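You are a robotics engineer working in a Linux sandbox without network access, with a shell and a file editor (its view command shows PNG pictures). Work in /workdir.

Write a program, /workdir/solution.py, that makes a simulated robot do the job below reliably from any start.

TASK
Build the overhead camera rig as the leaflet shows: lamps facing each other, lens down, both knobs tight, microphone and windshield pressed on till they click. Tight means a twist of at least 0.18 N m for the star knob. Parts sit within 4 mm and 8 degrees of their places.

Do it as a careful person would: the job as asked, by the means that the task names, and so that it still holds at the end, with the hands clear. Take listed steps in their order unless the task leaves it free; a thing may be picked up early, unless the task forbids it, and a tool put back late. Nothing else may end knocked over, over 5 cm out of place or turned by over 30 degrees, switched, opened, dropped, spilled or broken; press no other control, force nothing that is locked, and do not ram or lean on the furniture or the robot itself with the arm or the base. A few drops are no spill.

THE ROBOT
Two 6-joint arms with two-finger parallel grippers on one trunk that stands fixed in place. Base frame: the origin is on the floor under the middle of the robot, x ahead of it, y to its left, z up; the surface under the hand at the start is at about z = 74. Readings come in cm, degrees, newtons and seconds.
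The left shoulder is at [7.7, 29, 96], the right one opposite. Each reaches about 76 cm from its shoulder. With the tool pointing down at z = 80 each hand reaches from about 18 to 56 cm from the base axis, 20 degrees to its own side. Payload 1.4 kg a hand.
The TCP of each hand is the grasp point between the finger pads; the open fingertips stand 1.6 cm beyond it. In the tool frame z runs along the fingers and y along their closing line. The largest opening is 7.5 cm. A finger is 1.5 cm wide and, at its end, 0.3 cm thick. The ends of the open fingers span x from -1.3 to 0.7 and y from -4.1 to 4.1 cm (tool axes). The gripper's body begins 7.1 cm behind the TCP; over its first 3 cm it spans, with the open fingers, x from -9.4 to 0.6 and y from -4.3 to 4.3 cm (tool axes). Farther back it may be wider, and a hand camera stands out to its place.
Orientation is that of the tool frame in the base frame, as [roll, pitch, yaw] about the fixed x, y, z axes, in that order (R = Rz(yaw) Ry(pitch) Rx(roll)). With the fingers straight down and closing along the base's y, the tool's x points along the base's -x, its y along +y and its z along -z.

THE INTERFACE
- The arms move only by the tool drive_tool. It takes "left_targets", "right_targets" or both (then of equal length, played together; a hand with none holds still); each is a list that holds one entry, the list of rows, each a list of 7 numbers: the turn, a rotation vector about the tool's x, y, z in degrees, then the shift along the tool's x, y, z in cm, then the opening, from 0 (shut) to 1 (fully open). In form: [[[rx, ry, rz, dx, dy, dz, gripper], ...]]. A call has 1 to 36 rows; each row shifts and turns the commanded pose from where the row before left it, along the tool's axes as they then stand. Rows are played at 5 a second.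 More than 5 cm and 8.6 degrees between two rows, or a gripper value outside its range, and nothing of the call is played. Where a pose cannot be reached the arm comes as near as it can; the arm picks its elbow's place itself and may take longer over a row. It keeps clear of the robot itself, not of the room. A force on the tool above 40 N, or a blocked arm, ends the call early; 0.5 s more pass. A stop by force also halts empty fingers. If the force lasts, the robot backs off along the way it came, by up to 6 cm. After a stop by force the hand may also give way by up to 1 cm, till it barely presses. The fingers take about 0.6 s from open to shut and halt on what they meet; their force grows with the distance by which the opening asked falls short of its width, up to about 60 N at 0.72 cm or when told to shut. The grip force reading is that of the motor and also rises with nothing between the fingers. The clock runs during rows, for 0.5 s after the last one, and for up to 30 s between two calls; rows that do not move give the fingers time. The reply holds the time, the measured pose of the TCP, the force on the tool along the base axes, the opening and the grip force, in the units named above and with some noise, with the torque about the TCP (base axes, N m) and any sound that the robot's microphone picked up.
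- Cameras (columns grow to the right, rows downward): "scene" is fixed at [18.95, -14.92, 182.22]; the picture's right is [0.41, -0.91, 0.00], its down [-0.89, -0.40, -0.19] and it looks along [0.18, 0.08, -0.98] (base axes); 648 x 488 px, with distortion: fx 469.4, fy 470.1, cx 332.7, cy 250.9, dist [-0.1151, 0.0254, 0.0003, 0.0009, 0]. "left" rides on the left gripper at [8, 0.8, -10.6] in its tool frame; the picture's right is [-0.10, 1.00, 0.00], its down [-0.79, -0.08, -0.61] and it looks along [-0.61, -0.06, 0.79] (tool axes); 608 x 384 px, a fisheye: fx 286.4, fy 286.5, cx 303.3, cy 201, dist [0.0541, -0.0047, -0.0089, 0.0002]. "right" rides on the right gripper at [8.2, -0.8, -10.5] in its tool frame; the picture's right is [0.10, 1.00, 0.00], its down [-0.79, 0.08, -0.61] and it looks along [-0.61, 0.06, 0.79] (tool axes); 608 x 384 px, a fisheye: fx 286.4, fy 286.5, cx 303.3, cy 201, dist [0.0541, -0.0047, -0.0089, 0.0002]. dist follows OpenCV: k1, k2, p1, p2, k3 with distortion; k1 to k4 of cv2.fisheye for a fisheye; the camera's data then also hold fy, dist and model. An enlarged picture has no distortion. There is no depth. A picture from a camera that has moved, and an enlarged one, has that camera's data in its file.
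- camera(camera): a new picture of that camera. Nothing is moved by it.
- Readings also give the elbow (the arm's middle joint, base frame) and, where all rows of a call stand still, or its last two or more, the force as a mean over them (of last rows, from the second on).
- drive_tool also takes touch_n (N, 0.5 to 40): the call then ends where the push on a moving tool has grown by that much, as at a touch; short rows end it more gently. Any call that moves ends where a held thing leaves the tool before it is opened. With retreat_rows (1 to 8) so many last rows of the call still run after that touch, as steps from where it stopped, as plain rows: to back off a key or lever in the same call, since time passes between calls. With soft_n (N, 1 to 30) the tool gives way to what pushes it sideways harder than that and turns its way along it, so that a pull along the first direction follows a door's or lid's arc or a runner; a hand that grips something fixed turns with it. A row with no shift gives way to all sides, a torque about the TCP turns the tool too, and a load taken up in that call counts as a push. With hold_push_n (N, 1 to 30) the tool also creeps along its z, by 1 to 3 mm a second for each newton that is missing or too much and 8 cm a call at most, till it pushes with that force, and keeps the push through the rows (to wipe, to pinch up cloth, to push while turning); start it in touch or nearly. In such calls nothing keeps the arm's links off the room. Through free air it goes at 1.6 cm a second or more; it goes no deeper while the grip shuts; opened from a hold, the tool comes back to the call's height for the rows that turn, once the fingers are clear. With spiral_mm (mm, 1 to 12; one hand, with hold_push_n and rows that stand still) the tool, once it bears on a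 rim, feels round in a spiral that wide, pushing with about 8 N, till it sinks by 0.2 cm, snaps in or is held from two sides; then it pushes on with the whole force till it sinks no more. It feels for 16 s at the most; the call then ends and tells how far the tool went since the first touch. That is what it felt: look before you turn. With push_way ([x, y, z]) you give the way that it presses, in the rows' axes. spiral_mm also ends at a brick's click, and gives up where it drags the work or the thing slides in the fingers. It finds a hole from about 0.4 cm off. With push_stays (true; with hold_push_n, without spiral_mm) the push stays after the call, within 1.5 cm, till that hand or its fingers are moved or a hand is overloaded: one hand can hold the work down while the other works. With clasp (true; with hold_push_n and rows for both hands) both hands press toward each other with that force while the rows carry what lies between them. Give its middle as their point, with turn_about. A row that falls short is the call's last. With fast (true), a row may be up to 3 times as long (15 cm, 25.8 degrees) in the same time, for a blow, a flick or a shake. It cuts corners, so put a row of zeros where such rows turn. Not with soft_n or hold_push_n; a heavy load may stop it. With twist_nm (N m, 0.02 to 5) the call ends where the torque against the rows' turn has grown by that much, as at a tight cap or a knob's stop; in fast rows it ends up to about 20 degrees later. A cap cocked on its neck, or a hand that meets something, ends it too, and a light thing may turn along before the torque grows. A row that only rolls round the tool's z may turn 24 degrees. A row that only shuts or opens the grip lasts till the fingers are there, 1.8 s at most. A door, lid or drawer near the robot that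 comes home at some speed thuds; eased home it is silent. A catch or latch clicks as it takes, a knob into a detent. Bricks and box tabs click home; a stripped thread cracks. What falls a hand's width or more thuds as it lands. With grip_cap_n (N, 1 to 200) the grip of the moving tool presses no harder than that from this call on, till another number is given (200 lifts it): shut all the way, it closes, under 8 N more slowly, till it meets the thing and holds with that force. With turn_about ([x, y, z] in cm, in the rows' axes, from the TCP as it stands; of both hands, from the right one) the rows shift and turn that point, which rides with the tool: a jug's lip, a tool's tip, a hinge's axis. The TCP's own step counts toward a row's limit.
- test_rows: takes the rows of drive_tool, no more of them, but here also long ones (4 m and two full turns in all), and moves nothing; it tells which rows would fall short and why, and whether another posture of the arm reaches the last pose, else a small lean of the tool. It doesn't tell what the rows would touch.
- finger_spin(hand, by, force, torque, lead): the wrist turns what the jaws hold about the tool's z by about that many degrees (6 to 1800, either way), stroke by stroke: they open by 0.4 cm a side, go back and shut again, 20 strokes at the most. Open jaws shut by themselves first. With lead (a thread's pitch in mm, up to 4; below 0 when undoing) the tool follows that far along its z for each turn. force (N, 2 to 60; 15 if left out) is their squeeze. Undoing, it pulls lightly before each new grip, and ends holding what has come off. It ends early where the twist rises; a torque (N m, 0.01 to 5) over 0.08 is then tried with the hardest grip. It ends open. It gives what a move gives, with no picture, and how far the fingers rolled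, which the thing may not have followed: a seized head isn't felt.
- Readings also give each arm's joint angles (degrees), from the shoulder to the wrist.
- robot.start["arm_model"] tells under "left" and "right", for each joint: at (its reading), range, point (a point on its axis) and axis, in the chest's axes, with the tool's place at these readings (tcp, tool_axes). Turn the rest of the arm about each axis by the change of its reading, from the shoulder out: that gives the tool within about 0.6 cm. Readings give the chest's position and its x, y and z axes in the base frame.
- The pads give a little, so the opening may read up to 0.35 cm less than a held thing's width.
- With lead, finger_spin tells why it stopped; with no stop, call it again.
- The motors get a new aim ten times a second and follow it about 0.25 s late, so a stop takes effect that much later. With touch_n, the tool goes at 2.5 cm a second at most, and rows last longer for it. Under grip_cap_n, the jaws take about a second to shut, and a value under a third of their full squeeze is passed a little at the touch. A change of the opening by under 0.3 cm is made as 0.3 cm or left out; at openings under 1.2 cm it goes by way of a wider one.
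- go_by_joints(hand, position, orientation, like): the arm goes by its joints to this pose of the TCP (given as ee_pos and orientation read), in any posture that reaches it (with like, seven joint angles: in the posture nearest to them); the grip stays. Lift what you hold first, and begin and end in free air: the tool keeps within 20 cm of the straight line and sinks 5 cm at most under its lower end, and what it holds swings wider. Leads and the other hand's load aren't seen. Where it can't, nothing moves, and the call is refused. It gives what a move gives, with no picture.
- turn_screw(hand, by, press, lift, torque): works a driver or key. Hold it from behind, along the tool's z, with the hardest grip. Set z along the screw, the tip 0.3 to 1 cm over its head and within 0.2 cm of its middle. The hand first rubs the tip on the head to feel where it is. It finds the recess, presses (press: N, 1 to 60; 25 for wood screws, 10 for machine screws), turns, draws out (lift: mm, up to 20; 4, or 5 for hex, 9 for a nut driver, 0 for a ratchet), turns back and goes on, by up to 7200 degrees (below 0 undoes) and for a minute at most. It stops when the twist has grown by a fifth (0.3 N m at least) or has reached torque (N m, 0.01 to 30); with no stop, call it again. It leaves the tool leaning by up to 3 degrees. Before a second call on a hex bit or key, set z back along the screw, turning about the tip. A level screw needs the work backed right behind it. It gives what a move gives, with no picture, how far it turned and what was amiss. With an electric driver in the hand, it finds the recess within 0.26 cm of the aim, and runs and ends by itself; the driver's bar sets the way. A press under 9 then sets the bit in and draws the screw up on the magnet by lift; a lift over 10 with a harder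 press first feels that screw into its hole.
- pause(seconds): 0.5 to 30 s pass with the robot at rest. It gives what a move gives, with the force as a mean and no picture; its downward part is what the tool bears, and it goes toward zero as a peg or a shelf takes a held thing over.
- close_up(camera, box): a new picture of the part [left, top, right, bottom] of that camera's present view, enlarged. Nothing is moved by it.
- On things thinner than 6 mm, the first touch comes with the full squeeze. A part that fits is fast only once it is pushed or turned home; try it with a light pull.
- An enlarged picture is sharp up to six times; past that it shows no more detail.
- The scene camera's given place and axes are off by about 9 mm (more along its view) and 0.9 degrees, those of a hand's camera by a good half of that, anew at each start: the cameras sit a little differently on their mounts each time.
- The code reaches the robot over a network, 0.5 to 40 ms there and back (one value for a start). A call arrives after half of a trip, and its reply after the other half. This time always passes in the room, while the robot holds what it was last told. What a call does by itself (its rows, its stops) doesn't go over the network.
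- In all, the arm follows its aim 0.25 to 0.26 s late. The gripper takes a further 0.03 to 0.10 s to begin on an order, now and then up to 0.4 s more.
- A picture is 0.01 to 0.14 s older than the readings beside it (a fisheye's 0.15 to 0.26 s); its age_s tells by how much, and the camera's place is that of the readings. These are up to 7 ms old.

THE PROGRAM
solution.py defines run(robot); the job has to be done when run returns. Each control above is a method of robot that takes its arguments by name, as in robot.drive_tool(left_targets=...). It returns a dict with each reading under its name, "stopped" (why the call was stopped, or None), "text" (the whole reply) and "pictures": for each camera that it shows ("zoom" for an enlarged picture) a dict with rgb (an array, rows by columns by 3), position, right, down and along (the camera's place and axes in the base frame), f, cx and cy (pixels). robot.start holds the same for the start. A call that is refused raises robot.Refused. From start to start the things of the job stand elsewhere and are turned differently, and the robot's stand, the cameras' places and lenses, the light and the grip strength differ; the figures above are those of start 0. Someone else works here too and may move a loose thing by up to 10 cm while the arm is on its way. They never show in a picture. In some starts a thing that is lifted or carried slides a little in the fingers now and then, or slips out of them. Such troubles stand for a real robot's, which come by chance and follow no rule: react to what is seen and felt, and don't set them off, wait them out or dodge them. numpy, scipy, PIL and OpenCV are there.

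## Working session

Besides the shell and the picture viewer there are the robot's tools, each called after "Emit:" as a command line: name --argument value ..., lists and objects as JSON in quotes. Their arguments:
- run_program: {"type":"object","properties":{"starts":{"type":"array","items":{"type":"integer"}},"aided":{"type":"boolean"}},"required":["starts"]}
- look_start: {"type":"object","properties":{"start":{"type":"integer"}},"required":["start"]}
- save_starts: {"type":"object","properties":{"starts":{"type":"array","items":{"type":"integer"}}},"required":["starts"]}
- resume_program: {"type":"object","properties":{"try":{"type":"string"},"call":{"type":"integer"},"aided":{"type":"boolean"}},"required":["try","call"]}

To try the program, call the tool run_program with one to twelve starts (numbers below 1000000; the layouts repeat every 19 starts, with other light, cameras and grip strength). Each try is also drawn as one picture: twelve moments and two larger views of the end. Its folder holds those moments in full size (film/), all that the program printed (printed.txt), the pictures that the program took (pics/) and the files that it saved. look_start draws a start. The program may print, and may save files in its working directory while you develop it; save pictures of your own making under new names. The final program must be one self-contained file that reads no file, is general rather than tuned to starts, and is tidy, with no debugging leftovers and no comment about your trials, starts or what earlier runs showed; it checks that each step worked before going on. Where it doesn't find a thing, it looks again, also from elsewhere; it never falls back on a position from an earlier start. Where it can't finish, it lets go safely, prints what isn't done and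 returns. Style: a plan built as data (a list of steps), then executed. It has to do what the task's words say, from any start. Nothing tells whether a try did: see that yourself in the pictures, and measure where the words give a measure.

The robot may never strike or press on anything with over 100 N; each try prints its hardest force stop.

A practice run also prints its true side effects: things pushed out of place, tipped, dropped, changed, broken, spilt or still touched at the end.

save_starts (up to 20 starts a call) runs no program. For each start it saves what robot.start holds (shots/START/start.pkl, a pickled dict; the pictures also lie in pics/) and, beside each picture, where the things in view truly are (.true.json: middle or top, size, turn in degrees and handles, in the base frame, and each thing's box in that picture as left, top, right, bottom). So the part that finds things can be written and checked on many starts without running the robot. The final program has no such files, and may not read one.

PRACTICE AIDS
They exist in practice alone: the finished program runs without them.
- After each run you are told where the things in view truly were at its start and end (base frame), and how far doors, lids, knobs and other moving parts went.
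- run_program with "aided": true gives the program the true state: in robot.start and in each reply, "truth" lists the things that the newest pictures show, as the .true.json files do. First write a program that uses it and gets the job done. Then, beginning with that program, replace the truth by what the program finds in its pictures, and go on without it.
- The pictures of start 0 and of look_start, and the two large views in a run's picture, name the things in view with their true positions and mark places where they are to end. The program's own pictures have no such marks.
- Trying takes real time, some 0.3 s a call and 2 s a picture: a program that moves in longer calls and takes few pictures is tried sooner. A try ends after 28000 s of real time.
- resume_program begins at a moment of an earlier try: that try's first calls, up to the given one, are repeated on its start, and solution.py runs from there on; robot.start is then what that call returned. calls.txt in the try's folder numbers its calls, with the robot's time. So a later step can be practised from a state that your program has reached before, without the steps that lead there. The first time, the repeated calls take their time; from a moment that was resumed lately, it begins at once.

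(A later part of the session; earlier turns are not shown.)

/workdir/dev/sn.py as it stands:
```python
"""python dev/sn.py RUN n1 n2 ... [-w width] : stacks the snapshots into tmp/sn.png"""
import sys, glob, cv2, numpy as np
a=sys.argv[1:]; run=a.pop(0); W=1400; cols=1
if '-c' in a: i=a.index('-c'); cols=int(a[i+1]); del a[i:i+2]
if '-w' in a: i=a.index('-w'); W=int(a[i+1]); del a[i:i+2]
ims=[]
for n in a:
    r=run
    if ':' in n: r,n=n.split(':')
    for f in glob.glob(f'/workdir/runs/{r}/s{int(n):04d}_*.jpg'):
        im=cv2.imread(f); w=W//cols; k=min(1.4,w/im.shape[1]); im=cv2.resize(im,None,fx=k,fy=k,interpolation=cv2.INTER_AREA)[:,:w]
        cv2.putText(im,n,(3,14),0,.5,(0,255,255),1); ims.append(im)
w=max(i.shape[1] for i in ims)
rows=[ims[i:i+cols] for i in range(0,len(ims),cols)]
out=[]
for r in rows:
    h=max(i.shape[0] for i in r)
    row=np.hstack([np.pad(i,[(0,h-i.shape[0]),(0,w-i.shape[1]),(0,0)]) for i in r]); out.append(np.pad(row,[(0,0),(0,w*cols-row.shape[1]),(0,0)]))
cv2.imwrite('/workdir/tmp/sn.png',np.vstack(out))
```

View /workdir/runs/030_start124/film/10_156s.png

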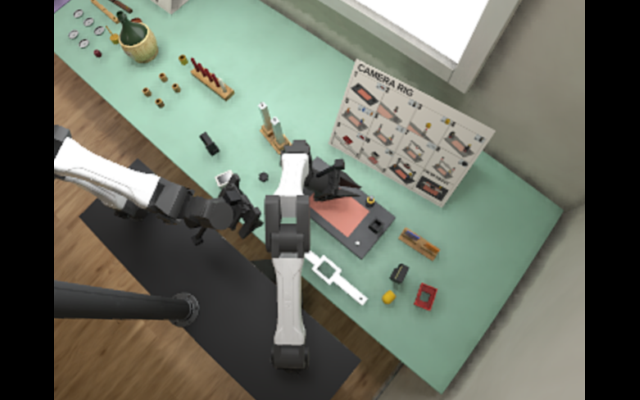

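```bash
cd /workdir && awk '/== left knob/,0' runs/030_start127/log.txt | grep -v "trials\|lash\|relax" | awk '/MISHAP/{n++} n<3' | cut -c1-190 | tail -75 | grep -v "score"
```

```text
[679 872s]    shut 2.7 for 3.3
[680 874s]    best pose 1.5
[681 878s]    lookout right 516 1.27 1.0 28.22
[683 881s]    locate left 0.89 [-0.01  0.11 -0.01  0.1   0.01 -0.12]
[685 881s]    locate right 0.86 [ 0.2  -0.1  -0.43 -0.15 -0.21  0.16]
[686 881s]    measure star knob [0.7  0.76 0.92 0.81] 0.7 moved [-0.09 -0.05  0.23 -0.01  0.09 -0.83] left [-0.05 -0.18  0.03 -0.23  0.15  0.03] right [-0.08 -0.03  0.29 -0.04  0.2  -0.13]
[686 881s]    checkpoint
[687 883s]       settle [-1.71  0.94 -2.95] 0.69 [ 1.2 -1.4  0.7]
[688 884s]       settle [ 0.1  -0.19 -0.58] 0.49 [-0.7  0.  -0.2]
[692 884s]    measure star knob [0.73 0.77 0.93 0.83] 0.73 moved [-0.01  0.   -0.01  0.1   0.36 -0.21] left [-0.03  0.   -0.03 -0.06 -0.09 -0.04] right [ 0.01  0.02 -0.01  0.04 -0.03  0.02]
[692 884s]    line up 0.9 [-0.01  0.02  1.81  0.1  -0.3   0.37] [-0.01  0.03  0.02  0.05  0.25 -0.15]
[693 886s]       settle [ 0.59 -0.72  0.24] 0.27 [-0.6  0.4 -0.7]
[694 887s]      at [ 0.03  0.05  0.85 -0.06 -0.07 -0.3 ] [-0.3  0.   4. ]
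[701 892s]    measure cross bar [0.86 0.77 0.82] 0.77 moved [0.05 0.05 0.09 0.24 1.19 0.17] left [-0.   -0.04  0.23  0.45 -0.07  0.17] right [ 0.1  -0.01  0.11 -0.01 -0.19 -0.03]
[701 892s]    pull 0.56 [  0.04  -0.02   0.93  -0.16  -0.25 -44.62] [-1.9 -1.  -4.9]
[703 898s]    swing -65 95 120
[704 901s]      stroke 100.0 [  0.09  -0.1    0.53  -0.05  -0.09 -55.  ] [-0.12 -0.03  0.06] 2.7
[708 910s]       settle [1.28 1.18 0.37] 0.17 [-1.5  2.5 -0.8]
[710 917s]      stroke 219.72 [  0.06  -0.02   0.44   0.26  -0.17 -54.66] [-0.07 -0.02  0.04] 2.74
[715 926s]       settle [-0.36 -0.17 -0.75] 0.1 [ 0.4 -0.2  0.7]
[717 934s]      stroke 339.77 [  0.12  -0.05   0.36   0.14  -0.19 -54.87] [-0.06 -0.04  0.03] 2.74
[721 942s]       settle [ 0.04 -0.38  0.21] 0.46 [ 1.3 -1.3  1.1]
[723 950s]      stroke 460.13 [  0.12  -0.16   0.32   0.4   -0.55 -55.24] [-0.08 -0.02 -0.01] 2.74
[727 957s]       settle [-0.25 -0.89  0.07] 0.1 [-0.3  0.5  0.5]
[729 965s]      stroke 580.52 [  0.15  -0.04   0.34   0.36  -0.46 -55.21] [-0.07 -0.03  0.07] 2.74
[733 973s]       settle [1.19 0.44 1.83] 0.43 [-0.4 -0.2 -0.2]
[735 981s]      stroke 700.61 [  0.18  -0.04   0.26   0.64  -0.11 -54.89] [-0.12 -0.07  0.01] 2.74
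[739 989s]       settle [-0.93  1.12  0.42] 0.56 [-0.3  1.4 -0.3]
[741 996s]      stroke 820.25 [  0.08  -0.01   0.25   0.23  -0.09 -54.73] [-0.04 -0.02  0.05] 2.74
[745 1004s]       settle [ 0.58 -0.24  0.87] 0.17 [-1.4  2.3 -0.2]
[747 1012s]      stroke 940.43 [  0.12  -0.1    0.32   0.39  -0.46 -55.  ] [-0.1  -0.07  0.04] 2.74
[751 1020s]       settle [-1.75 -0.67 -0.75] 0.15 [-2.3  1.5 -0.2]
[753 1028s]      stroke 1060.39 [  0.06  -0.21   0.45  -0.27  -0.51 -54.95] [-0.09 -0.05  0.01] 2.74
[757 1036s]       settle [ 0.07 -0.01 -0.29] 0.16 [-1.2  1.1  0. ]
[759 1043s]      stroke 1180.31 [  0.11  -0.08   0.39   0.13  -0.48 -54.77] [-0.12 -0.01  0.06] 2.74
[763 1051s]       settle [-0.41 -0.24  1.37] 0.11 [ 0.6 -1.6  0.6]
[765 1058s]      stroke 1300.49 [  0.08   0.     0.09  -0.01  -0.16 -54.94] [-0.1   0.    0.06] 2.74
[769 1067s]       settle [ 2.09 -0.8   2.6 ] 0.59 [ 1.7 -1.3  0.5]
[770 1068s]       settle [-0.34 -1.01 -0.96] 0.45 [-0.5  0.1 -0.5]
[772 1075s]      stroke 1420.22 [  0.04  -0.21   0.53  -0.35  -0.64 -54.79] [-0.12 -0.02  0.05] 2.74
[776 1083s]       settle [-0.53  0.48 -0.19] 0.23 [-1.8  1.7 -0.5]
[778 1091s]      stroke 1540.11 [  0.14  -0.01   0.24  -0.17  -0.13 -54.6 ] [-0.04 -0.04  0.07] 2.74
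[782 1099s]       settle [ 1.07 -0.04 -0.33] 0.47 [ 1.4 -0.5  0.9]
[784 1106s]      stroke 1660.3 [  0.21   0.12  -0.     0.46  -0.33 -55.07] [ 0.02 -0.04  0.02] 2.74
[788 1114s]       settle [-1.57  1.56  0.26] 0.41 [0.3 0.1 0.2]
[789 1115s]       settle [-0.87  0.94  1.05] 0.38 [ 4.1 -3.3  1.3]
[791 1123s]      stroke 1780.25 [  0.15  -0.04  -0.07   0.04  -0.29 -55.11] [-0.11 -0.03  0.06] 2.74
[795 1131s]       settle [-1.4   1.6   0.14] 0.44 [-0.6  1.  -0.1]
[796 1132s]       settle [-0.79  0.24  2.01] 0.15 [ 1.1 -1.7  0.3]
[798 1140s]      stroke 1900.16 [  0.14  -0.02  -0.01   0.39  -0.18 -54.9 ] [-0.08 -0.09  0.05] 2.74
[802 1148s]       settle [-0.31 -0.35  0.57] 0.19 [-1.5  0.3  0.9]
[804 1155s]      stroke 2019.86 [  0.09  -0.11  -0.01   0.08  -0.7  -54.88] [-0.08  0.    0.07] 2.74
[808 1163s]       settle [16.07  1.07  1.15] 3.95 [-6.9 -3.3  4.8]
[809 1164s]       settle [14.37  0.58  1.14] 3.49 [-12.6  -0.3   3.6]
[810 1166s] MISHAP the hand has met something
[810 1166s]    checkpoint
[816 1174s]    lookout left 579 1.43 1.0 19.81
[818 1176s]    locate left 0.0 [ 0.  0.  0. -0. -0.  0.]
[819 1176s]    measure star knob [0.14 0.  ] 0.14 moved [-0.17  0.35 -0.26  1.02 -0.31  0.79] left [-0.04 -0.09 -0.04  0.09 -0.04 -0.01]
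[819 1176s] MISHAP the star knob is no longer where it was
[819 1176s]    checkpoint
[858 1220s]    rig 0.83 0.65 [ 0.04 -0.04  0.    0.    0.   -0.06]
[858 1220s] star knob [ 78.38 -62.6 ] 0.14
[858 1220s]    lookout right 559 0.75 1.0 33.59
[860 1231s]    locate right 0.0 [ 0.  0.  0. -0.  0. -0.]
[861 1231s]    measure star knob [0.13 0.  ] 0.12 moved [ 0.74  0.    0.23  0.01 -8.2   0.  ] right [ 0.02  0.04  0.01 -0.06  0.05 -0.01]
[863 1231s]    measure star knob [0.26 0.  ] 0.14 moved [   2.57    0.      1.38    0.01 -118.74   -0.03] right [ 0.06  0.08  0.02 -0.09  0.1  -0.02]
```

```bash
cd /workdir && awk '/== left knob/,0' runs/030_start133/log.txt | grep -v "trials\|lash\|relax" | awk '/MISHAP/{n++} n<2' | cut -c1-190 | tail -42 | grep -v "score"
```

```text
[833 1029s]      stroke 294.94 [ -0.09   0.17   0.25   0.59   0.16 -70.03] [-0.03 -0.04  0.03] 2.75
[837 1039s]       settle [-0.28 -0.36  0.14] 0.13 [-1.8  1.8 -1.7]
[839 1048s]      stroke 474.92 [  0.06   0.07   0.39   0.23   0.48 -70.03] [0.   0.05 0.08] 2.75
[843 1057s]       settle [-0.68 -0.47  0.26] 0.28 [0.9 0.1 0.2]
[845 1065s]      stroke 655.01 [ -0.01   0.01   0.35   0.02   0.37 -70.08] [0.03 0.02 0.06] 2.75
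[849 1074s]       settle [1.74 0.92 2.07] 0.53 [ 1.8 -0.6  0.2]
[850 1076s]       settle [-0.08 -0.81  1.9 ] 0.33 [ 0.3 -0.5  0. ]
[852 1085s]      stroke 835.14 [ -0.06  -0.03   0.18   0.26   0.37 -69.99] [-0.04  0.01  0.07] 2.75
[856 1094s]       settle [-0.37 -0.01  0.72] 0.54 [-0.9  1.1 -1.2]
[858 1103s]      stroke 1014.67 [ -0.17  -0.05   0.35  -0.2    0.31 -69.56] [0.   0.09 0.09] 2.75
[862 1112s]       settle [ 1.02  0.74 -0.67] 0.22 [-1.6  3.2 -1.9]
[864 1123s]      stroke 1194.05 [ -0.07   0.04   0.05  -0.22   0.64 -69.38] [0.03 0.09 0.11] 2.75
[868 1132s]       settle [ 0.88 -0.29  3.01] 0.4 [ 0.6  0.9 -1.2]
[870 1141s]      stroke 1373.6 [ -0.06  -0.01   0.09  -0.21   0.53 -69.54] [0.03 0.13 0.05] 2.75
[873 1149s]       settle [ 0.43  0.97 -0.49] 0.51 [-1.6  2.1  0.4]
[875 1158s]      stroke 1552.86 [  0.02   0.02   0.14  -0.06   0.34 -69.37] [0.07 0.08 0.08] 2.75
[879 1167s]       settle [ 0.52 -0.15 -0.37] 0.3 [-1.6  1.2 -0.8]
[881 1178s]      stroke 1732.24 [ -0.06  -0.04   0.07  -0.24  -0.16 -69.  ] [0.23 0.19 0.12] 2.75
[885 1187s]       settle [ 0.54 -0.46  0.23] 0.24 [-1.3  1.5 -0.6]
[887 1198s]      stroke 1911.8 [  0.03   0.04   0.07   0.18   0.35 -69.27] [0.08 0.14 0.07] 2.75
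[891 1207s]       settle [0.3  1.23 1.26] 0.51 [ 0.8 -0.2 -0.4]
[893 1216s]      stroke 2090.99 [ -0.08  -0.08   0.09  -0.17   0.3  -69.05] [0.1  0.15 0.08] 2.75
[898 1227s]       settle [-0.15 -0.14 -0.06] 0.15 [ 0.5 -0.8  0.4]
[899 1229s]    >> stopped in row 3 (left hand): the held thing left the tool; the commanded pose is now the measured one
[900 1234s]    >> stopped in row 13 (left hand): the held thing left the tool; the commanded pose is now the measured one
[900 1234s]      stroke 2176.04 [ 2.17 -0.93  0.   -2.85 -3.98 25.41] [-0.01 -0.05 -0.08] 0.15
[900 1234s] MISHAP the knob has come off
[900 1234s]    checkpoint
[939 1278s]    rig 0.84 0.68 [ 0.06 -0.04 -0.   -0.    0.   -0.05]
[939 1278s] star knob [ 82.36 -66.99] 0.28
[939 1278s]    lookout right 572 0.59 1.0 39.72
[941 1293s]    locate right 0.0 [ 0.  0.  0.  0.  0. -0.]
[942 1293s]    measure star knob [0.18 0.  ] 0.08 moved [ 0.4  -0.   -0.35 -0.01 42.36 -0.01] right [ 0.01  0.    0.01 -0.01  0.01  0.  ]
[944 1293s]    measure star knob [0.17 0.  ] 0.15 moved [  0.14  -1.66   1.35 -78.21 -53.05 -53.05] right [ 0.01  0.01  0.   -0.03  0.02  0.01]
```

```bash
cd /workdir && dev/st 030_start127 802 819 | cut -c1-260; echo; dev/st 030_start133 891 903 | cut -c1-260; ls runs/030_start127/film runs/030_start133/film; ls runs/030_start127/ | grep "s0[678]"; python dev/sn.py 030_start127 701 819 -c 1 -w 1500
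```

```text
804 stroke 2019.86 [.09 -.11 -.01 .08 -.7 -54.88] [-.08 . .07] 2.74
805 relax [19.94 41.67 61.05 67.29 50.86 -74.17] [-.25 1.74 -.74 2.18 1.07 -.54] [.21 -.03 -.16 .02 -.07 .11] [-.22 -.11 .3 -.15 -.13 -.1] [-.04 -.15 .04]
810 MISHAP the hand has met something
811 relax [32.88 31.93 79.36 35.73 125.22 49.99] [2.46 -1.35 .69 7.88 -3.26 -.95] [-2.18 .85 -.72 -8.94 4. .7] [2.18 -.74 .59 8.81 -3.33 -.64] [3.99 1.03 1.92]
812 relax [30.7 32.78 78.63 26.79 129.22 50.7] [2.18 -.74 .59 8.81 -3.33 -.64] [-2.31 .42 -.21 -9.41 3.67 .44] [2.3 -.38 .16 9.19 -3.01 -.41] [3.5 1.57 2.41]
813 relax [28.39 33.2 78.42 17.38 132.89 51.13] [2.3 -.38 .16 9.19 -3.01 -.41] [-2.29 .42 .06 -9.59 3.6 .04] [2.31 -.41 -.03 9.28 -2.97 -.07] [2.91 2.07 2.57]
814 relax [26.1 33.62 78.48 7.79 136.49 51.18] [2.31 -.41 -.03 9.28 -2.97 -.07] [-2.37 .22 .18 -10.27 3.18 -.21] [2.38 -.19 -.23 10.07 -2.55 .19] [2.39 2.41 3.07]
816 lookout left 579 1.43 1.0 19.81
819 measure star knob [.14 .] .14 moved [-.17 .35 -.26 1.02 -.31 .79] left [-.04 -.09 -.04 .09 -.04 -.01]
819 MISHAP the star knob is no longer where it was

893 stroke 2090.99 [-.08 -.08 .09 -.17 .3 -69.05] [.1 .15 .08] 2.75
894 relax [35.26 45.43 50.57 82.4 67.39 -97.2] [-.11 1.15 .4 .39 .68 -1.36] [.04 -.54 .81 -.64 -.13 .28] [-.05 .49 -.84 .66 .06 -.28] [-.06 -.02 .01]
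895 relax [35.29 44.89 51.38 81.77 67.25 -96.92] [-.05 .49 -.84 .66 .06 -.28] [.06 .01 -.02 -.01 . .06] [-.04 -.06 .11 -.07 .02 -.05] [-.02 -.04 -.]
899 >> stopped in row 3 (left hand): the held thing left the tool; the commanded pose is now the measured one
900 >> stopped in row 13 (left hand): the held thing left the tool; the commanded pose is now the measured one
900 stroke 2176.04 [2.17 -.93 . -2.85 -3.98 25.41] [-.01 -.05 -.08] .15
900 MISHAP the knob has come off
runs/030_start127/film:
00_0s.png
01_35s.png
02_111s.png
03_163s.png
04_252s.png
05_352s.png
06_543s.png
07_754s.png
08_941s.png
09_1099s.png
10_1358s.png
11_1534s.png

runs/030_start133/film:
00_0s.png
01_80s.png
02_117s.png
03_185s.png
04_259s.png
05_402s.png
06_557s.png
07_809s.png
08_952s.png
09_1178s.png
10_1377s.png
11_1665s.png
s0671_star_knob.jpg
s0675_star_knob.jpg
s0686_star_knob.jpg
s0692_star_knob.jpg
s0701_cross_bar.jpg
s0819_star_knob.jpg
s0861_star_knob.jpg
s0863_star_knob.jpg
```

View /workdir/tmp/sn.png

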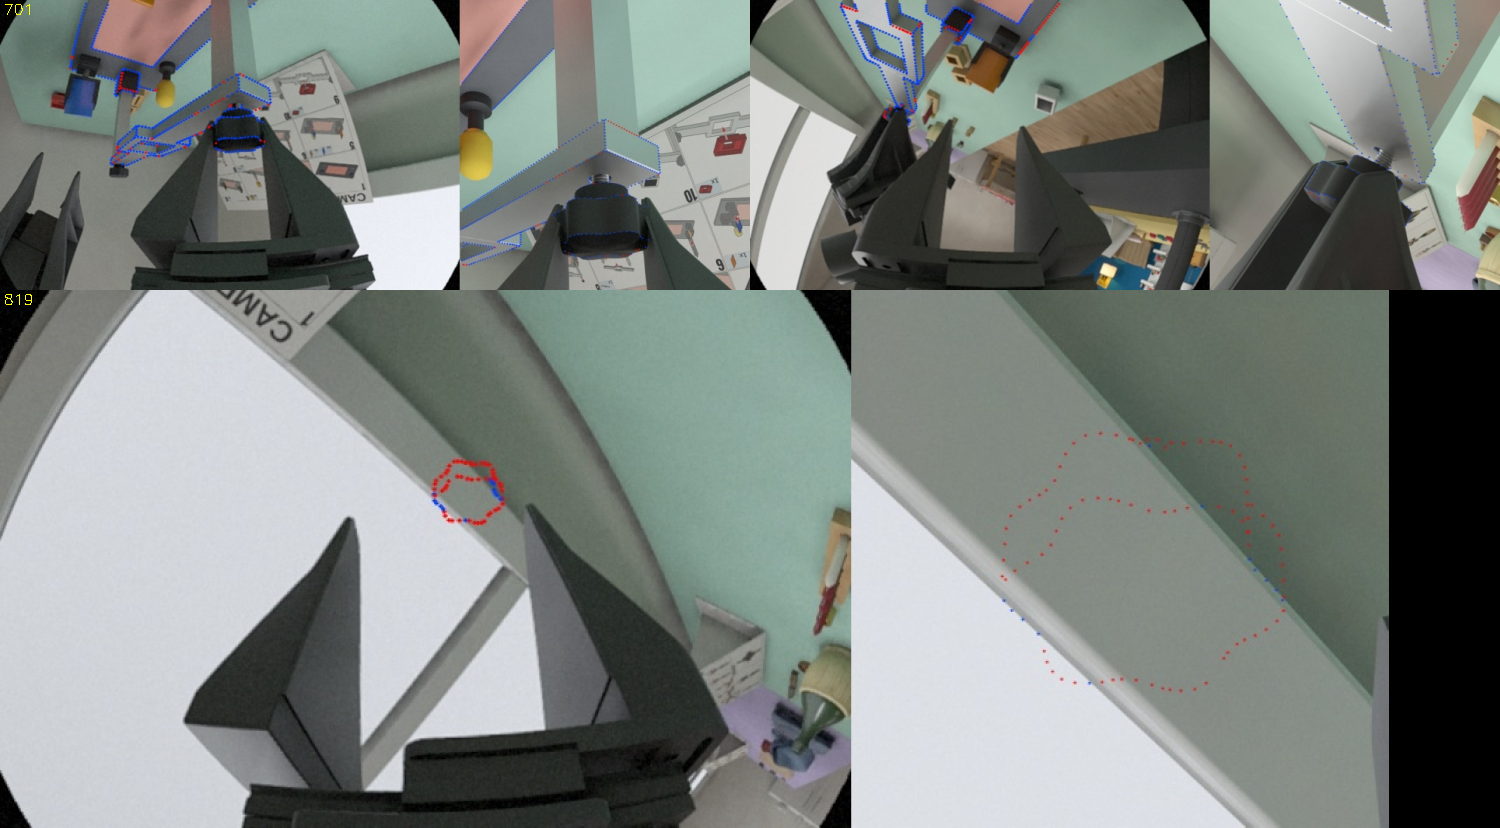

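```bash
cd /workdir && awk '/== left knob/,0' runs/030_start133/log.txt | grep -v "trials\|lash\|relax\|settle" | head -22 | cut -c1-190; ls runs/030_start133 | grep "s08"; for r in runs/030*; do echo $r; awk '/== right knob/,/== cradle/' $r/log.txt | grep "leg \|swing" | cut -c1-110; done; python dev/sn.py 030_start133 $(ls runs/030_start133 | grep "s08" | tail -1 | cut -c3-5) -c 1 -w 1500
```

```text
[789 969s] == left knob
[789 969s]    checkpoint
[790 972s]    lookout left 553 1.18 1.0 24.17
[792 974s]    locate left 0.85 [ 0.13  0.09 -0.19 -0.17 -0.12  0.1 ]
[793 974s]    measure star knob [0.82 0.72] 0.79 moved [ 0.09  0.28  0.01 -0.04 -0.01  1.06] left [ 0.   -0.05  0.12 -0.01 -0.18 -0.1 ]
[793 974s]    leg left 3.93 width 3.3 lean 20.03 20.0 hold [-0.14  0.    2.06] via None
[796 978s]    locate left 0.78 [ 0.03  0.08 -0.08 -0.02  0.02  0.26]
[797 978s]    measure star knob [0.83 0.7 ] 0.83 moved [ 0.05 -0.05  0.02 -0.08 -0.    0.14] left [-0.05  0.01  0.15  0.06 -0.24  0.09]
[799 981s]    shut 2.7 for 3.3
[800 983s]    best pose 1.4
[801 986s]    lookout right 370 1.34 1.0 28.05
[803 989s]    locate left 0.91 [ 0.02  0.01  0.01  0.08 -0.04 -0.01]
[805 989s]    locate right 0.0 [ 0.  0.  0. -0.  0. -0.]
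[806 989s]    measure star knob [0.75 0.76 0.92 0.86] 0.75 moved [-0.26 -0.03  0.25 -0.03  0.46  0.56] left [-0.07 -0.01  0.05  0.    0.33 -0.04] right [-0.15  0.06  0.12  0.04  0.15 -0.03]
[806 989s]    checkpoint
[812 992s]    measure star knob [0.76 0.74 0.89 0.9 ] 0.76 moved [ 0.02 -0.   -0.02  0.03 -0.13  0.19] left [-0.05  0.05  0.05  0.03  0.05 -0.14] right [-0.03 -0.1  -0.    0.05 -0.06  0.1 ]
[812 992s]    line up 0.9 [-0.   -0.03  1.94  0.1  -0.46 -0.08] [ 0.07  0.04 -0.03 -0.   -0.17  0.27]
[817 999s]      at [-0.04  0.09  0.57  0.12  0.07 -0.1 ] [ 2.5 -0.3  3.6]
[824 1003s]    measure cross bar [0.86 0.82 0.8 ] 0.81 moved [ 0.15 -0.09  0.34 -0.3   1.22  0.53] left [-0.09 -0.1  -0.09 -0.03  0.3   0.21] right [-0.05  0.07 -0.04 -0.03 -0.19  0.07]
[824 1003s]    pull 0.54 [  0.03  -0.06   1.16   0.16   0.8  -45.23] [-3.6  1.1 -5.7]
[826 1009s]    swing -70 110 180
[827 1012s]      stroke 114.75 [ -0.     0.07   0.72   0.38   0.26 -69.75] [0.03 0.08 0.05] 2.7
s0806_star_knob.jpg
s0812_star_knob.jpg
s0824_cross_bar.jpg
runs/030_start116
[652 826s]    leg right 3.7 width 3.3 lean 14.98 15.0 hold [-0.1   0.    2.05] via None
[684 873s]    swing -75 155 180
[766 1129s]    leg left 4.39 width 3.3 lean 39.94 40.0 hold [-0.26  0.    1.96] via None
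[795 1165s]    swing -35 70 60
runs/030_start117
[555 693s]    leg left 5.33 width 3.3 lean 44.98 45.0 hold [-0.28  0.    1.91] via None
[596 748s]    swing -25 50 60
[851 1258s]    leg right 4.79 width 3.3 lean 44.96 45.0 hold [-0.28  0.    1.91] via None
[893 1322s]    swing -20 55 60
runs/030_start122
[570 589s]    leg right 4.18 width 3.3 lean 29.94 30.0 hold [-0.2   0.    2.04] via None
[618 648s]    swing -60 135 180
[704 898s]    leg left 4.34 width 3.3 lean 25.0 25.0 hold [-0.17  0.    2.05] via None
[751 949s]    swing -40 95 120
runs/030_start123
[710 942s]    leg left 10.02 width 3.3 lean 34.94 35.0 hold [-0.23  0.    2.  ] via [26.  8. 74.]
[733 979s]    leg right 3.75 width 3.3 lean 14.91 15.0 hold [-0.1   0.    2.05] via None
[782 1047s]    swing -60 140 180
[863 1288s]    leg left 5.86 width 3.3 lean 15.01 15.0 hold [-0.1   0.    2.05] via None
[892 1329s]    swing -60 130 180
runs/030_start124
runs/030_start127
[541 568s]    leg right 7.42 width 3.3 lean 34.9 35.0 hold [-0.23  0.    2.  ] via None
[587 636s]    swing -75 105 180
[671 863s]    leg left 4.51 width 3.3 lean 40.0 40.0 hold [-0.26  0.    1.96] via None
[703 898s]    swing -65 95 120
runs/030_start128
[518 541s]    leg right 3.91 width 3.3 lean 20.03 20.0 hold [-0.14  0.    2.06] via None
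[573 607s]    swing -90 135 180
[652 833s]    leg left 4.29 width 3.3 lean 29.95 30.0 hold [-0.2   0.    2.04] via None
[685 866s]    swing -60 105 120
runs/030_start130
runs/030_start132
[857 958s]    leg right 4.73 width 3.3 lean 44.97 45.0 hold [-0.28  0.    1.91] via None
[890 1000s]    swing -50 90 120
[1015 1296s]    leg left 5.19 width 3.3 lean 39.97 40.0 hold [-0.26  0.    1.96] via None
[1063 1341s]    swing -25 55 60
runs/030_start133
[676 701s]    leg right 4.03 width 3.3 lean 29.95 30.0 hold [-0.2   0.    2.04] via None
[708 744s]    swing -95 115 180
[793 974s]    leg left 3.93 width 3.3 lean 20.03 20.0 hold [-0.14  0.    2.06] via None
[826 1009s]    swing -70 110 180
runs/030_start138
[746 815s]    leg right 4.44 width 3.3 lean 29.91 30.0 hold [-0.2   0.    2.04] via None
[797 872s]    swing -60 120 180
[881 1111s]    leg left 3.82 width 3.3 lean 15.01 15.0 hold [-0.1   0.    2.05] via None
[910 1142s]    swing -85 140 180
runs/030_start150
[611 642s]    leg right 3.86 width 3.3 lean 19.98 20.0 hold [-0.14  0.    2.06] via None
[645 683s]    swing -50 105 120
[768 962s]    leg left 4.09 width 3.3 lean 24.99 25.0 hold [-0.17  0.    2.05] via None
[816 1013s]    swing -40 80 120
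```

View /workdir/tmp/sn.png

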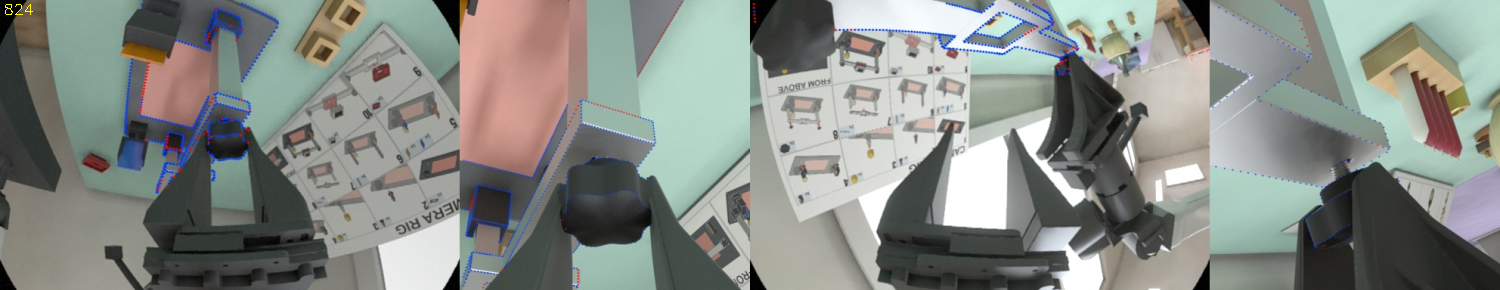

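```bash
cd /workdir && cat > tmp/v3.py <<'E'
import re,glob,numpy as np
np.set_printoptions(precision=2,suppress=True,linewidth=190)
M={i:[] for i in range(5)}; R=[]
for f in sorted(glob.glob('runs/029*/log.txt')+glob.glob('runs/030*/log.txt')):
    k=0; last=-9
    for l in open(f):
        c=int(l[1:].split()[0]) if l[0]=='[' else 0
        if ' settle [' in l:
            v=np.array(re.findall(r'\[(.*?)\]',l)[1].split(),float); k=k+1 if c==last+1 and np.linalg.norm(pv*[1,1,.5])>1 else 0; last=c; pv=v
            M[min(k,4)].append((np.linalg.norm(v),f[5:17],c))
        if ' relax [' in l:
            a=[np.array(x.split(),float) for x in re.findall(r'\[(.*?)\]',l)[1:]]; q,s,dq,s2,d=a
            R.append((np.linalg.norm(d),-dq@s/(s@s),s2@s/(s@s),np.linalg.norm(s),f[5:17],c))
for i in range(4):
    m=np.array([x[0] for x in M[i]]); print(i,len(m),np.percentile(m,[50,90,99,100]),[(round(x[0],1),*x[1:]) for x in sorted(M[i])[-6:]])
print(len(R),np.percentile([r[0] for r in R],[50,90,99]))
for r in sorted(R)[-16:]: print(np.array(r[:4]),r[4:])
print('followed')
for r in sorted([r for r in R if r[3]>1.2],key=lambda r:r[2])[-14:]: print(np.array(r[:4]),r[4:])
E
python tmp/v3.py | sed 's/np.float64//g'
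```

```text
0 2067 [ 1.9   4.46 12.75 36.4 ] [((20.8), '029_start131', 745), ((20.9), '029_start131', 812), ((21.7), '029_start131', 783), ((22.5), '029_start131', 775), ((24.0), '029_start131', 482), ((36.4), '029_start121', 530)]
1 929 [ 2.03  4.24 14.43 21.55] [((16.5), '029_start131', 738), ((16.6), '029_start131', 813), ((17.1), '029_start131', 784), ((17.3), '029_start131', 776), ((18.3), '029_start128', 1099), ((21.5), '029_start131', 483)]
2 550 [ 2.07  5.48 13.4  20.2 ] [((13.5), '029_start131', 739), ((13.8), '029_start131', 769), ((14.2), '029_start131', 777), ((14.6), '029_start131', 785), ((18.0), '029_start128', 1100), ((20.2), '029_start131', 484)]
3 371 [ 2.01  5.95 12.4  18.51] [((11.9), '029_start131', 732), ((12.4), '029_start131', 786), ((12.5), '029_start131', 778), ((13.3), '029_start131', 748), ((18.2), '029_start128', 1101), ((18.5), '029_start131', 485)]
742 [0.09 0.23 1.19]
[ 0.68  0.08 -0.06 18.14] ('030_start116', 161)
[ 0.7   0.09 -0.05 20.51] ('030_start124', 106)
[ 0.73 -0.3  -0.43  5.67] ('030_start123', 380)
[ 0.78  0.08 -0.1  18.96] ('030_start123', 140)
[0.95 2.13 1.99 1.76] ('030_start123', 360)
[ 0.96  0.08 -0.11 19.85] ('030_start150', 125)
[ 0.98  0.07 -0.09 21.71] ('030_start127', 108)
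[ 1.    0.08 -0.1  20.68] ('030_start132', 159)
[1.32 1.96 1.6  5.45] ('030_start123', 506)
[1.81 0.41 0.36 5.9 ] ('030_start132', 621)
[1.94 0.49 0.   6.54] ('030_start132', 676)
[2.41 0.51 0.46 5.96] ('030_start132', 602)
[4.4  1.05 1.01 9.96] ('030_start127', 813)
[4.53 1.06 1.02 9.73] ('030_start127', 812)
[4.55 1.11 1.07 9.05] ('030_start127', 811)
[ 4.58  1.1   1.06 10.02] ('030_start127', 814)
followed
[0.13 1.34 1.13 1.22] ('030_start117', 1131)
[0.17 1.12 1.13 2.06] ('030_start123', 525)
[0.14 1.32 1.18 1.56] ('030_start117', 451)
[0.16 1.49 1.27 2.88] ('030_start132', 1147)
[0.14 1.46 1.32 2.2 ] ('030_start132', 1209)
[0.16 1.5  1.43 2.72] ('030_start150', 838)
[0.22 1.6  1.56 4.  ] ('030_start150', 853)
[1.32 1.96 1.6  5.45] ('030_start123', 506)
[0.15 1.62 1.77 1.56] ('030_start117', 691)
[0.14 2.16 1.86 1.32] ('030_start150', 934)
[0.23 1.96 1.86 3.71] ('030_start117', 996)
[0.95 2.13 1.99 1.76] ('030_start123', 360)
[0.14 1.79 2.02 1.41] ('030_start132', 1119)
[0.21 2.33 2.04 1.39] ('030_start132', 1187)
```

```bash
cd /workdir && awk '/== cross bar/,/== right knob/' runs/030_start132/log.txt | grep -v "trials\|lash\|score\|lookout\|checkpoint" | cut -c1-170 | sed 's/  */ /g' | grep "leg\|shut\|MISHAP\|>>\|settle\|measure" | head -44; ls runs/030_start132 | grep "s0[56]" | tr '\n' ' '
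```

```text
[590 660s] measure cross bar [0.84 0.91] 0.78 moved [ 0.02 -0.11 0. -0.02 0.01 -0.06] right [-0.09 -0.11 0.01 0.04 -0.05 0.25]
[590 660s] leg right 8.24 width 7.05 lean 30.01 30.0 hold [-0. -2.2 1.84] via None
[594 664s] measure cross bar [0.88 0.93] 0.78 moved [ 0.02 0.06 0.01 -0.11 0.02 0.03] right [ 0.04 -0. 0.07 0.07 -0.13 0.03]
[595 666s] settle [-0.61 -3.71 -9.22] 0.73 [-3.5 -1.5 4.9]
[596 667s] settle [-8.36 -3.9 -8.03] 2.53 [-5.7 -3.6 8. ]
[597 668s] settle [-7.67 -4.69 -7.64] 2.33 [-2.3 -0.1 10.4]
[598 669s] settle [-7.33 -4.49 -7.31] 1.7 [-2.8 0.5 12. ]
[599 671s] shut 0.0 for 7.05
[601 674s] MISHAP the fingers missed the cross bar
[607 680s] measure cross bar [0.62 0.91] 0.28 moved [-0.44 0.62 0. -0.03 -0.02 1.75] right [-0. -0.01 0.03 0.01 -0. 0.02]
[609 680s] measure cross bar [0.86 0.91] 0.8 moved [-1.54 -0.01 0. -0.02 0.01 -0.01] right [-0.01 0. 0.03 0.01 -0.05 0.01]
[609 680s] leg right 8.21 width 7.05 lean 30.18 30.0 hold [-0. -2.2 1.84] via None
[613 687s] measure cross bar [0.89 0.91] 0.8 moved [-0. 0.04 0.01 -0.05 -0.02 -0.04] right [ 0. 0.02 0.1 0.05 -0.09 0.05]
[614 689s] settle [-3.31 -3.54 -9.53] 1.36 [-1.2 -1.4 3.5]
[615 690s] settle [-3.44 -3.53 -8.21] 1.4 [-3.7 -1. 8.5]
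[616 692s] settle [-3.04 -3.53 -7.54] 1.16 [-4.8 0.8 13.5]
[617 693s] settle [-2.94 -3.53 -7.15] 1.08 [-5.2 1.4 17.6]
[618 694s] shut 0.0 for 7.05
[620 697s] MISHAP the fingers missed the cross bar
[664 750s] measure cross bar [0.68 0.91] 0.33 moved [-0.32 0.12 0. -0.03 0. 0.35] right [ 0.02 -0.02 0.02 0.03 0.01 0. ]
[664 750s] leg right 12.17 width 7.05 lean 30.26 30.0 hold [-0. -2.2 1.84] via None
[668 753s] measure cross bar [0.73 0.9 ] 0.31 moved [-0.11 0.02 0. -0.05 -0.02 -0.03] right [ 0.01 0.01 0.06 0.06 -0.06 0. ]
[669 755s] settle [-1.06 -2.94 -9.29] 0.86 [-2.9 -0.2 4.1]
[670 756s] settle [-7.56 -3.61 -8.78] 1.86 [-4.2 -0.4 8.4]
[671 757s] settle [-6.87 -3.91 -8.19] 1.84 [-2.1 -0.4 11.7]
[672 758s] settle [-6.68 -3.81 -7.59] 1.81 [-3.4 0.6 15.7]
[673 760s] shut 0.0 for 7.05
[675 763s] MISHAP the fingers missed the cross bar
[676 764s] >> stopped in row 4 (right hand): the force on the tool passed its limit at 40 N (the readings are from after the stop); the commanded pose is now the measu
[680 768s] measure cross bar [0.51 0.92] 0.16 moved [ 0.12 0.66 0. -0.02 -0.02 0.98] right [ 0.02 -0.02 0.01 0.04 0.01 0.01]
[682 768s] measure cross bar [0.7 0.92] 0.35 moved [-2.07 -0. 0. -0.02 -0.03 0.02] right [-0. 0. 0. 0.02 -0. -0.01]
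[682 768s] leg right 16.31 width 7.05 lean 30.34 30.0 hold [-0. -2.2 1.84] via None
[686 775s] measure cross bar [0.71 0.91] 0.31 moved [-0.02 0.05 0.01 -0.06 -0. -0.04] right [ 0.01 -0.01 0.03 0.05 -0. -0. ]
[687 777s] settle [ -5.97 -4.98 -10.06] 1.98 [-2.6 -1.2 6.4]
[688 779s] settle [-5.87 -4.97 -9.19] 1.5 [-4.3 -1.1 11.6]
[689 780s] settle [-5.4 -5.16 -8.28] 1.7 [-5. 0.9 15.5]
[690 781s] settle [-5.1 -4.77 -7.59] 1.71 [-6.3 2.7 21.1]
[691 782s] >> stopped in row 1 (right hand): the force on the tool passed its limit at 40 N (the readings are from after the stop); the commanded pose is now the measu
[691 782s] shut 5.38 for 7.05
[693 784s] MISHAP the fingers missed the cross bar
[729 828s] measure cross bar [0.88 0.91] 0.8 moved [ 0.02 -0.97 -0. -0. 0.02 -0.15] right [ 0.02 -0.02 0.03 0.03 -0.02 -0.01]
[729 828s] leg right 11.99 width 7.05 lean 48.89 50.0 hold [-0. 1.69 1.64] via None
[733 833s] measure cross bar [0.95 0.92] 0.92 moved [ 0.05 0.09 0.01 0.02 -0.03 -0.19] right [ 0.01 -0.01 0.08 0.07 -0.16 -0. ]
[734 835s] settle [-2.2 -1.88 -1.43] 1.3 [-0.6 -0.1 0.4]
s0500_post.jpg s0512_post.jpg s0521_post.jpg s0527_post.jpg s0531_post.jpg s0535_post.jpg s0545_post.jpg s0550_post.jpg s0559_post.jpg s0570_post.jpg s0580_post.jpg s0586_post.jpg s0590_cross_bar.jpg s0594_cross_bar.jpg s0607_cross_bar.jpg s0609_cross_bar.jpg s0613_cross_bar.jpg s0664_cross_bar.jpg s0668_cross_bar.jpg s0680_cross_bar.jpg s0682_cross_bar.jpg s0686_cross_bar.jpg 
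```

```bash
cd /workdir && awk '/== microphone/,/== windshield/' runs/030_start138/log.txt | grep -v "trials\|lash\|score\|lookout\|checkpoint" | cut -c1-150 | sed 's/  */ /g' | grep "leg\|shut\|MISHAP\|>>\|settle\|measure\|microphone \[" | head -36; grep "microphone \[" runs/030_start138/log.txt | head -4; ls runs/030_start138 | grep "s0[012].*micro" | tr '\n' ' '
```

```text
[62 75s] measure microphone [0.77 0.85] 0.74 moved [ 0.01 -0. -0.07 -0.73 -0.03 -0.09] right [-0.01 0. -0.05 0.08 -0.03 -0.06]
[62 75s] leg right 12.62 width 1.4 lean 47.97 50.0 hold [0.81 0. 2.56] via [43.27 1.37 77.16]
[66 79s] measure microphone [0.79 0.86] 0.79 moved [-0. -0.21 0.02 0.46 0.03 0.05] right [ 0. 0.03 0.01 0.03 -0. 0.04]
[67 81s] settle [-2.13 -0.32 -2.33] 0.46 [-3. -0.7 0.8]
[68 82s] settle [-1.22 -0.53 1.15] 0.41 [ 2.7 -0.4 2.4]
[69 83s] settle [-1.75 0.15 -3.74] 0.32 [-6.9 -2.5 0.7]
[70 84s] settle [ 0.23 -1.09 1.13] 0.28 [ 2.2 -0.2 1.7]
[71 86s] shut 1.4 for 1.4
[76 94s] measure microphone [0.69 0.93] 0.64 moved [ 0.11 -0. 0.08 0.39 -1.26 0.1 ] right [ 0.03 -0.01 0.02 -0.04 0.03 0.03]
[77 96s] settle [ 0.08 1.11 -1.27] 0.33 [-0.7 -0.9 0.5]
[85 108s] measure microphone [0.04 0.84] 0.04 moved [-0.19 -0.15 -1.53 1.73 0. -0.21] left [ 0.01 -0.02 -0. 0.07 0.2 -0.01]
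[87 108s] measure microphone [0.07 0.84] 0.06 moved [-0.2 -0.24 -1.65 5.65 0. -0.69] left [ 0.01 -0.02 -0. 0.07 0.21 -0. ]
[87 108s] MISHAP the microphone is no longer where it was
[97 124s] >> heard: thud
[124 151s] microphone [ 44.92 -15.49] 0.41
[127 169s] measure microphone [0.56 0.77] 0.48 moved [ 0.02 0.81 -0.08 9.39 -0.06 1.18] right [ 0.01 -0.06 -0.02 0.09 0.11 -0.26]
[129 169s] measure microphone [0.67 0.79] 0.57 moved [-0.01 -0.97 0.04 -3.25 -0.1 -0.41] right [ 0.03 -0.02 0.23 0.37 -0.19 -0.42]
[129 169s] leg right 17.99 width 2.8 lean 2.36 95.0 hold [0.56 0. 0.81] via [ 36. -34.98 75.5 ]
[133 183s] measure microphone [0.8 0.91] 0.8 moved [-0.01 0.2 -0.02 1.43 0.01 0.17] right [ 0. -0. -0.03 0.13 -0.29 0.04]
[134 185s] settle [ 1.92 -0.27 2.42] 0.5 [-1.1 0.1 0.5]
[135 186s] settle [0.47 0.58 2.69] 0.17 [1.3 0.6 0.5]
[136 188s] settle [ 1.63 -0.27 1.51] 0.34 [ 1.1 0.5 -0.8]
[137 189s] settle [-3.92 -0.58 -1.57] 0.55 [ 1.1 1.1 -0.4]
[138 190s] shut 0.0 for 2.8
[140 193s] MISHAP the fingers missed the microphone
[177 234s] microphone [ 43.5 -14.9] 0.5
[180 246s] measure microphone [0.67 0.83] 0.6 moved [-0.01 -0.07 -0.02 0.38 -0.06 0.04] right [-0.05 -0.07 0.21 -0.15 -0.21 -0.16]
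[180 246s] leg right 24.56 width 2.8 lean 17.85 115.0 hold [-0.6 0. 0.43] via [ 36. -34.98 75.5 ]
[184 260s] measure microphone [0.65 0.8 ] 0.6 moved [-0.02 -0.06 0.12 0.34 -0.15 0.04] right [-0.04 -0.06 0.13 0.34 -0.04 -0.23]
[185 262s] settle [0.14 1.25 1.22] 0.48 [0. 0. 0.9]
[186 263s] settle [0.22 1.15 0.94] 0.47 [-2.5 -2. 0.8]
[187 264s] shut 1.04 for 2.8
[189 267s] MISHAP the fingers missed the microphone
[193 271s] measure microphone [0.26 0.82] 0.09 moved [ 0.07 -0.62 -0.54 3.19 0. 0.39] right [-0.09 -0.07 0.07 -0.11 0.01 -0.19]
[195 271s] measure microphone [0.28 0.69] 0.21 moved [ -0.56 0.55 4.6 140.93 0.05 17.22] right [-0.2 -0.02 0.1 0.08 -0.13 -0.34]
[195 271s] MISHAP the microphone is no longer where it was
[59 42s]    microphone [60.3 -0.5] score 0.87 support 0.67
[59 42s] microphone [60.26 -0.5 ] 0.58
[62 75s]    measure microphone [0.77 0.85] 0.74 moved [ 0.01 -0.   -0.07 -0.73 -0.03 -0.09] right [-0.01  0.   -0.05  0.08 -0.03 -0.06]
[66 79s]    measure microphone [0.79 0.86] 0.79 moved [-0.   -0.21  0.02  0.46  0.03  0.05] right [ 0.    0.03  0.01  0.03 -0.    0.04]
s0062_microphone.jpg s0066_microphone.jpg s0076_microphone.jpg s0085_microphone.jpg s0087_microphone.jpg s0127_microphone.jpg s0129_microphone.jpg s0133_microphone.jpg s0180_microphone.jpg s0184_microphone.jpg s0193_microphone.jpg s0195_microphone.jpg s0235_microphone.jpg s0239_microphone.jpg s0246_microphone.jpg s0258_microphone.jpg s0263_microphone.jpg s0272_microphone.jpg s0278_microphone.jpg s0284_microphone.jpg s0293_microphone.jpg 
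```

```bash
cd /workdir && dev/st 030_start138 77 98 | cut -c1-200; python dev/sn.py 030_start138 76 85 129 184 -c 2 -w 1700
```

```text
79 relax [54.57 54.37 76.54 41.31 135.89 79.33] [-.08 1. -.42 .09 -.4 .23] [-.01 -.01 -.08 .2 .01 -.14] [.01 -.05 .12 -.25 . .09] [-.02 -.05 .]
82 lookout left 577 1.23 1.0 23.06
85 measure microphone [.04 .84] .04 moved [-.19 -.15 -1.53 1.73 . -.21] left [.01 -.02 -. .07 .2 -.01]
87 measure microphone [.07 .84] .06 moved [-.2 -.24 -1.65 5.65 . -.69] left [.01 -.02 -. .07 .21 -.]
87 MISHAP the microphone is no longer where it was
97 >> heard: thud
```

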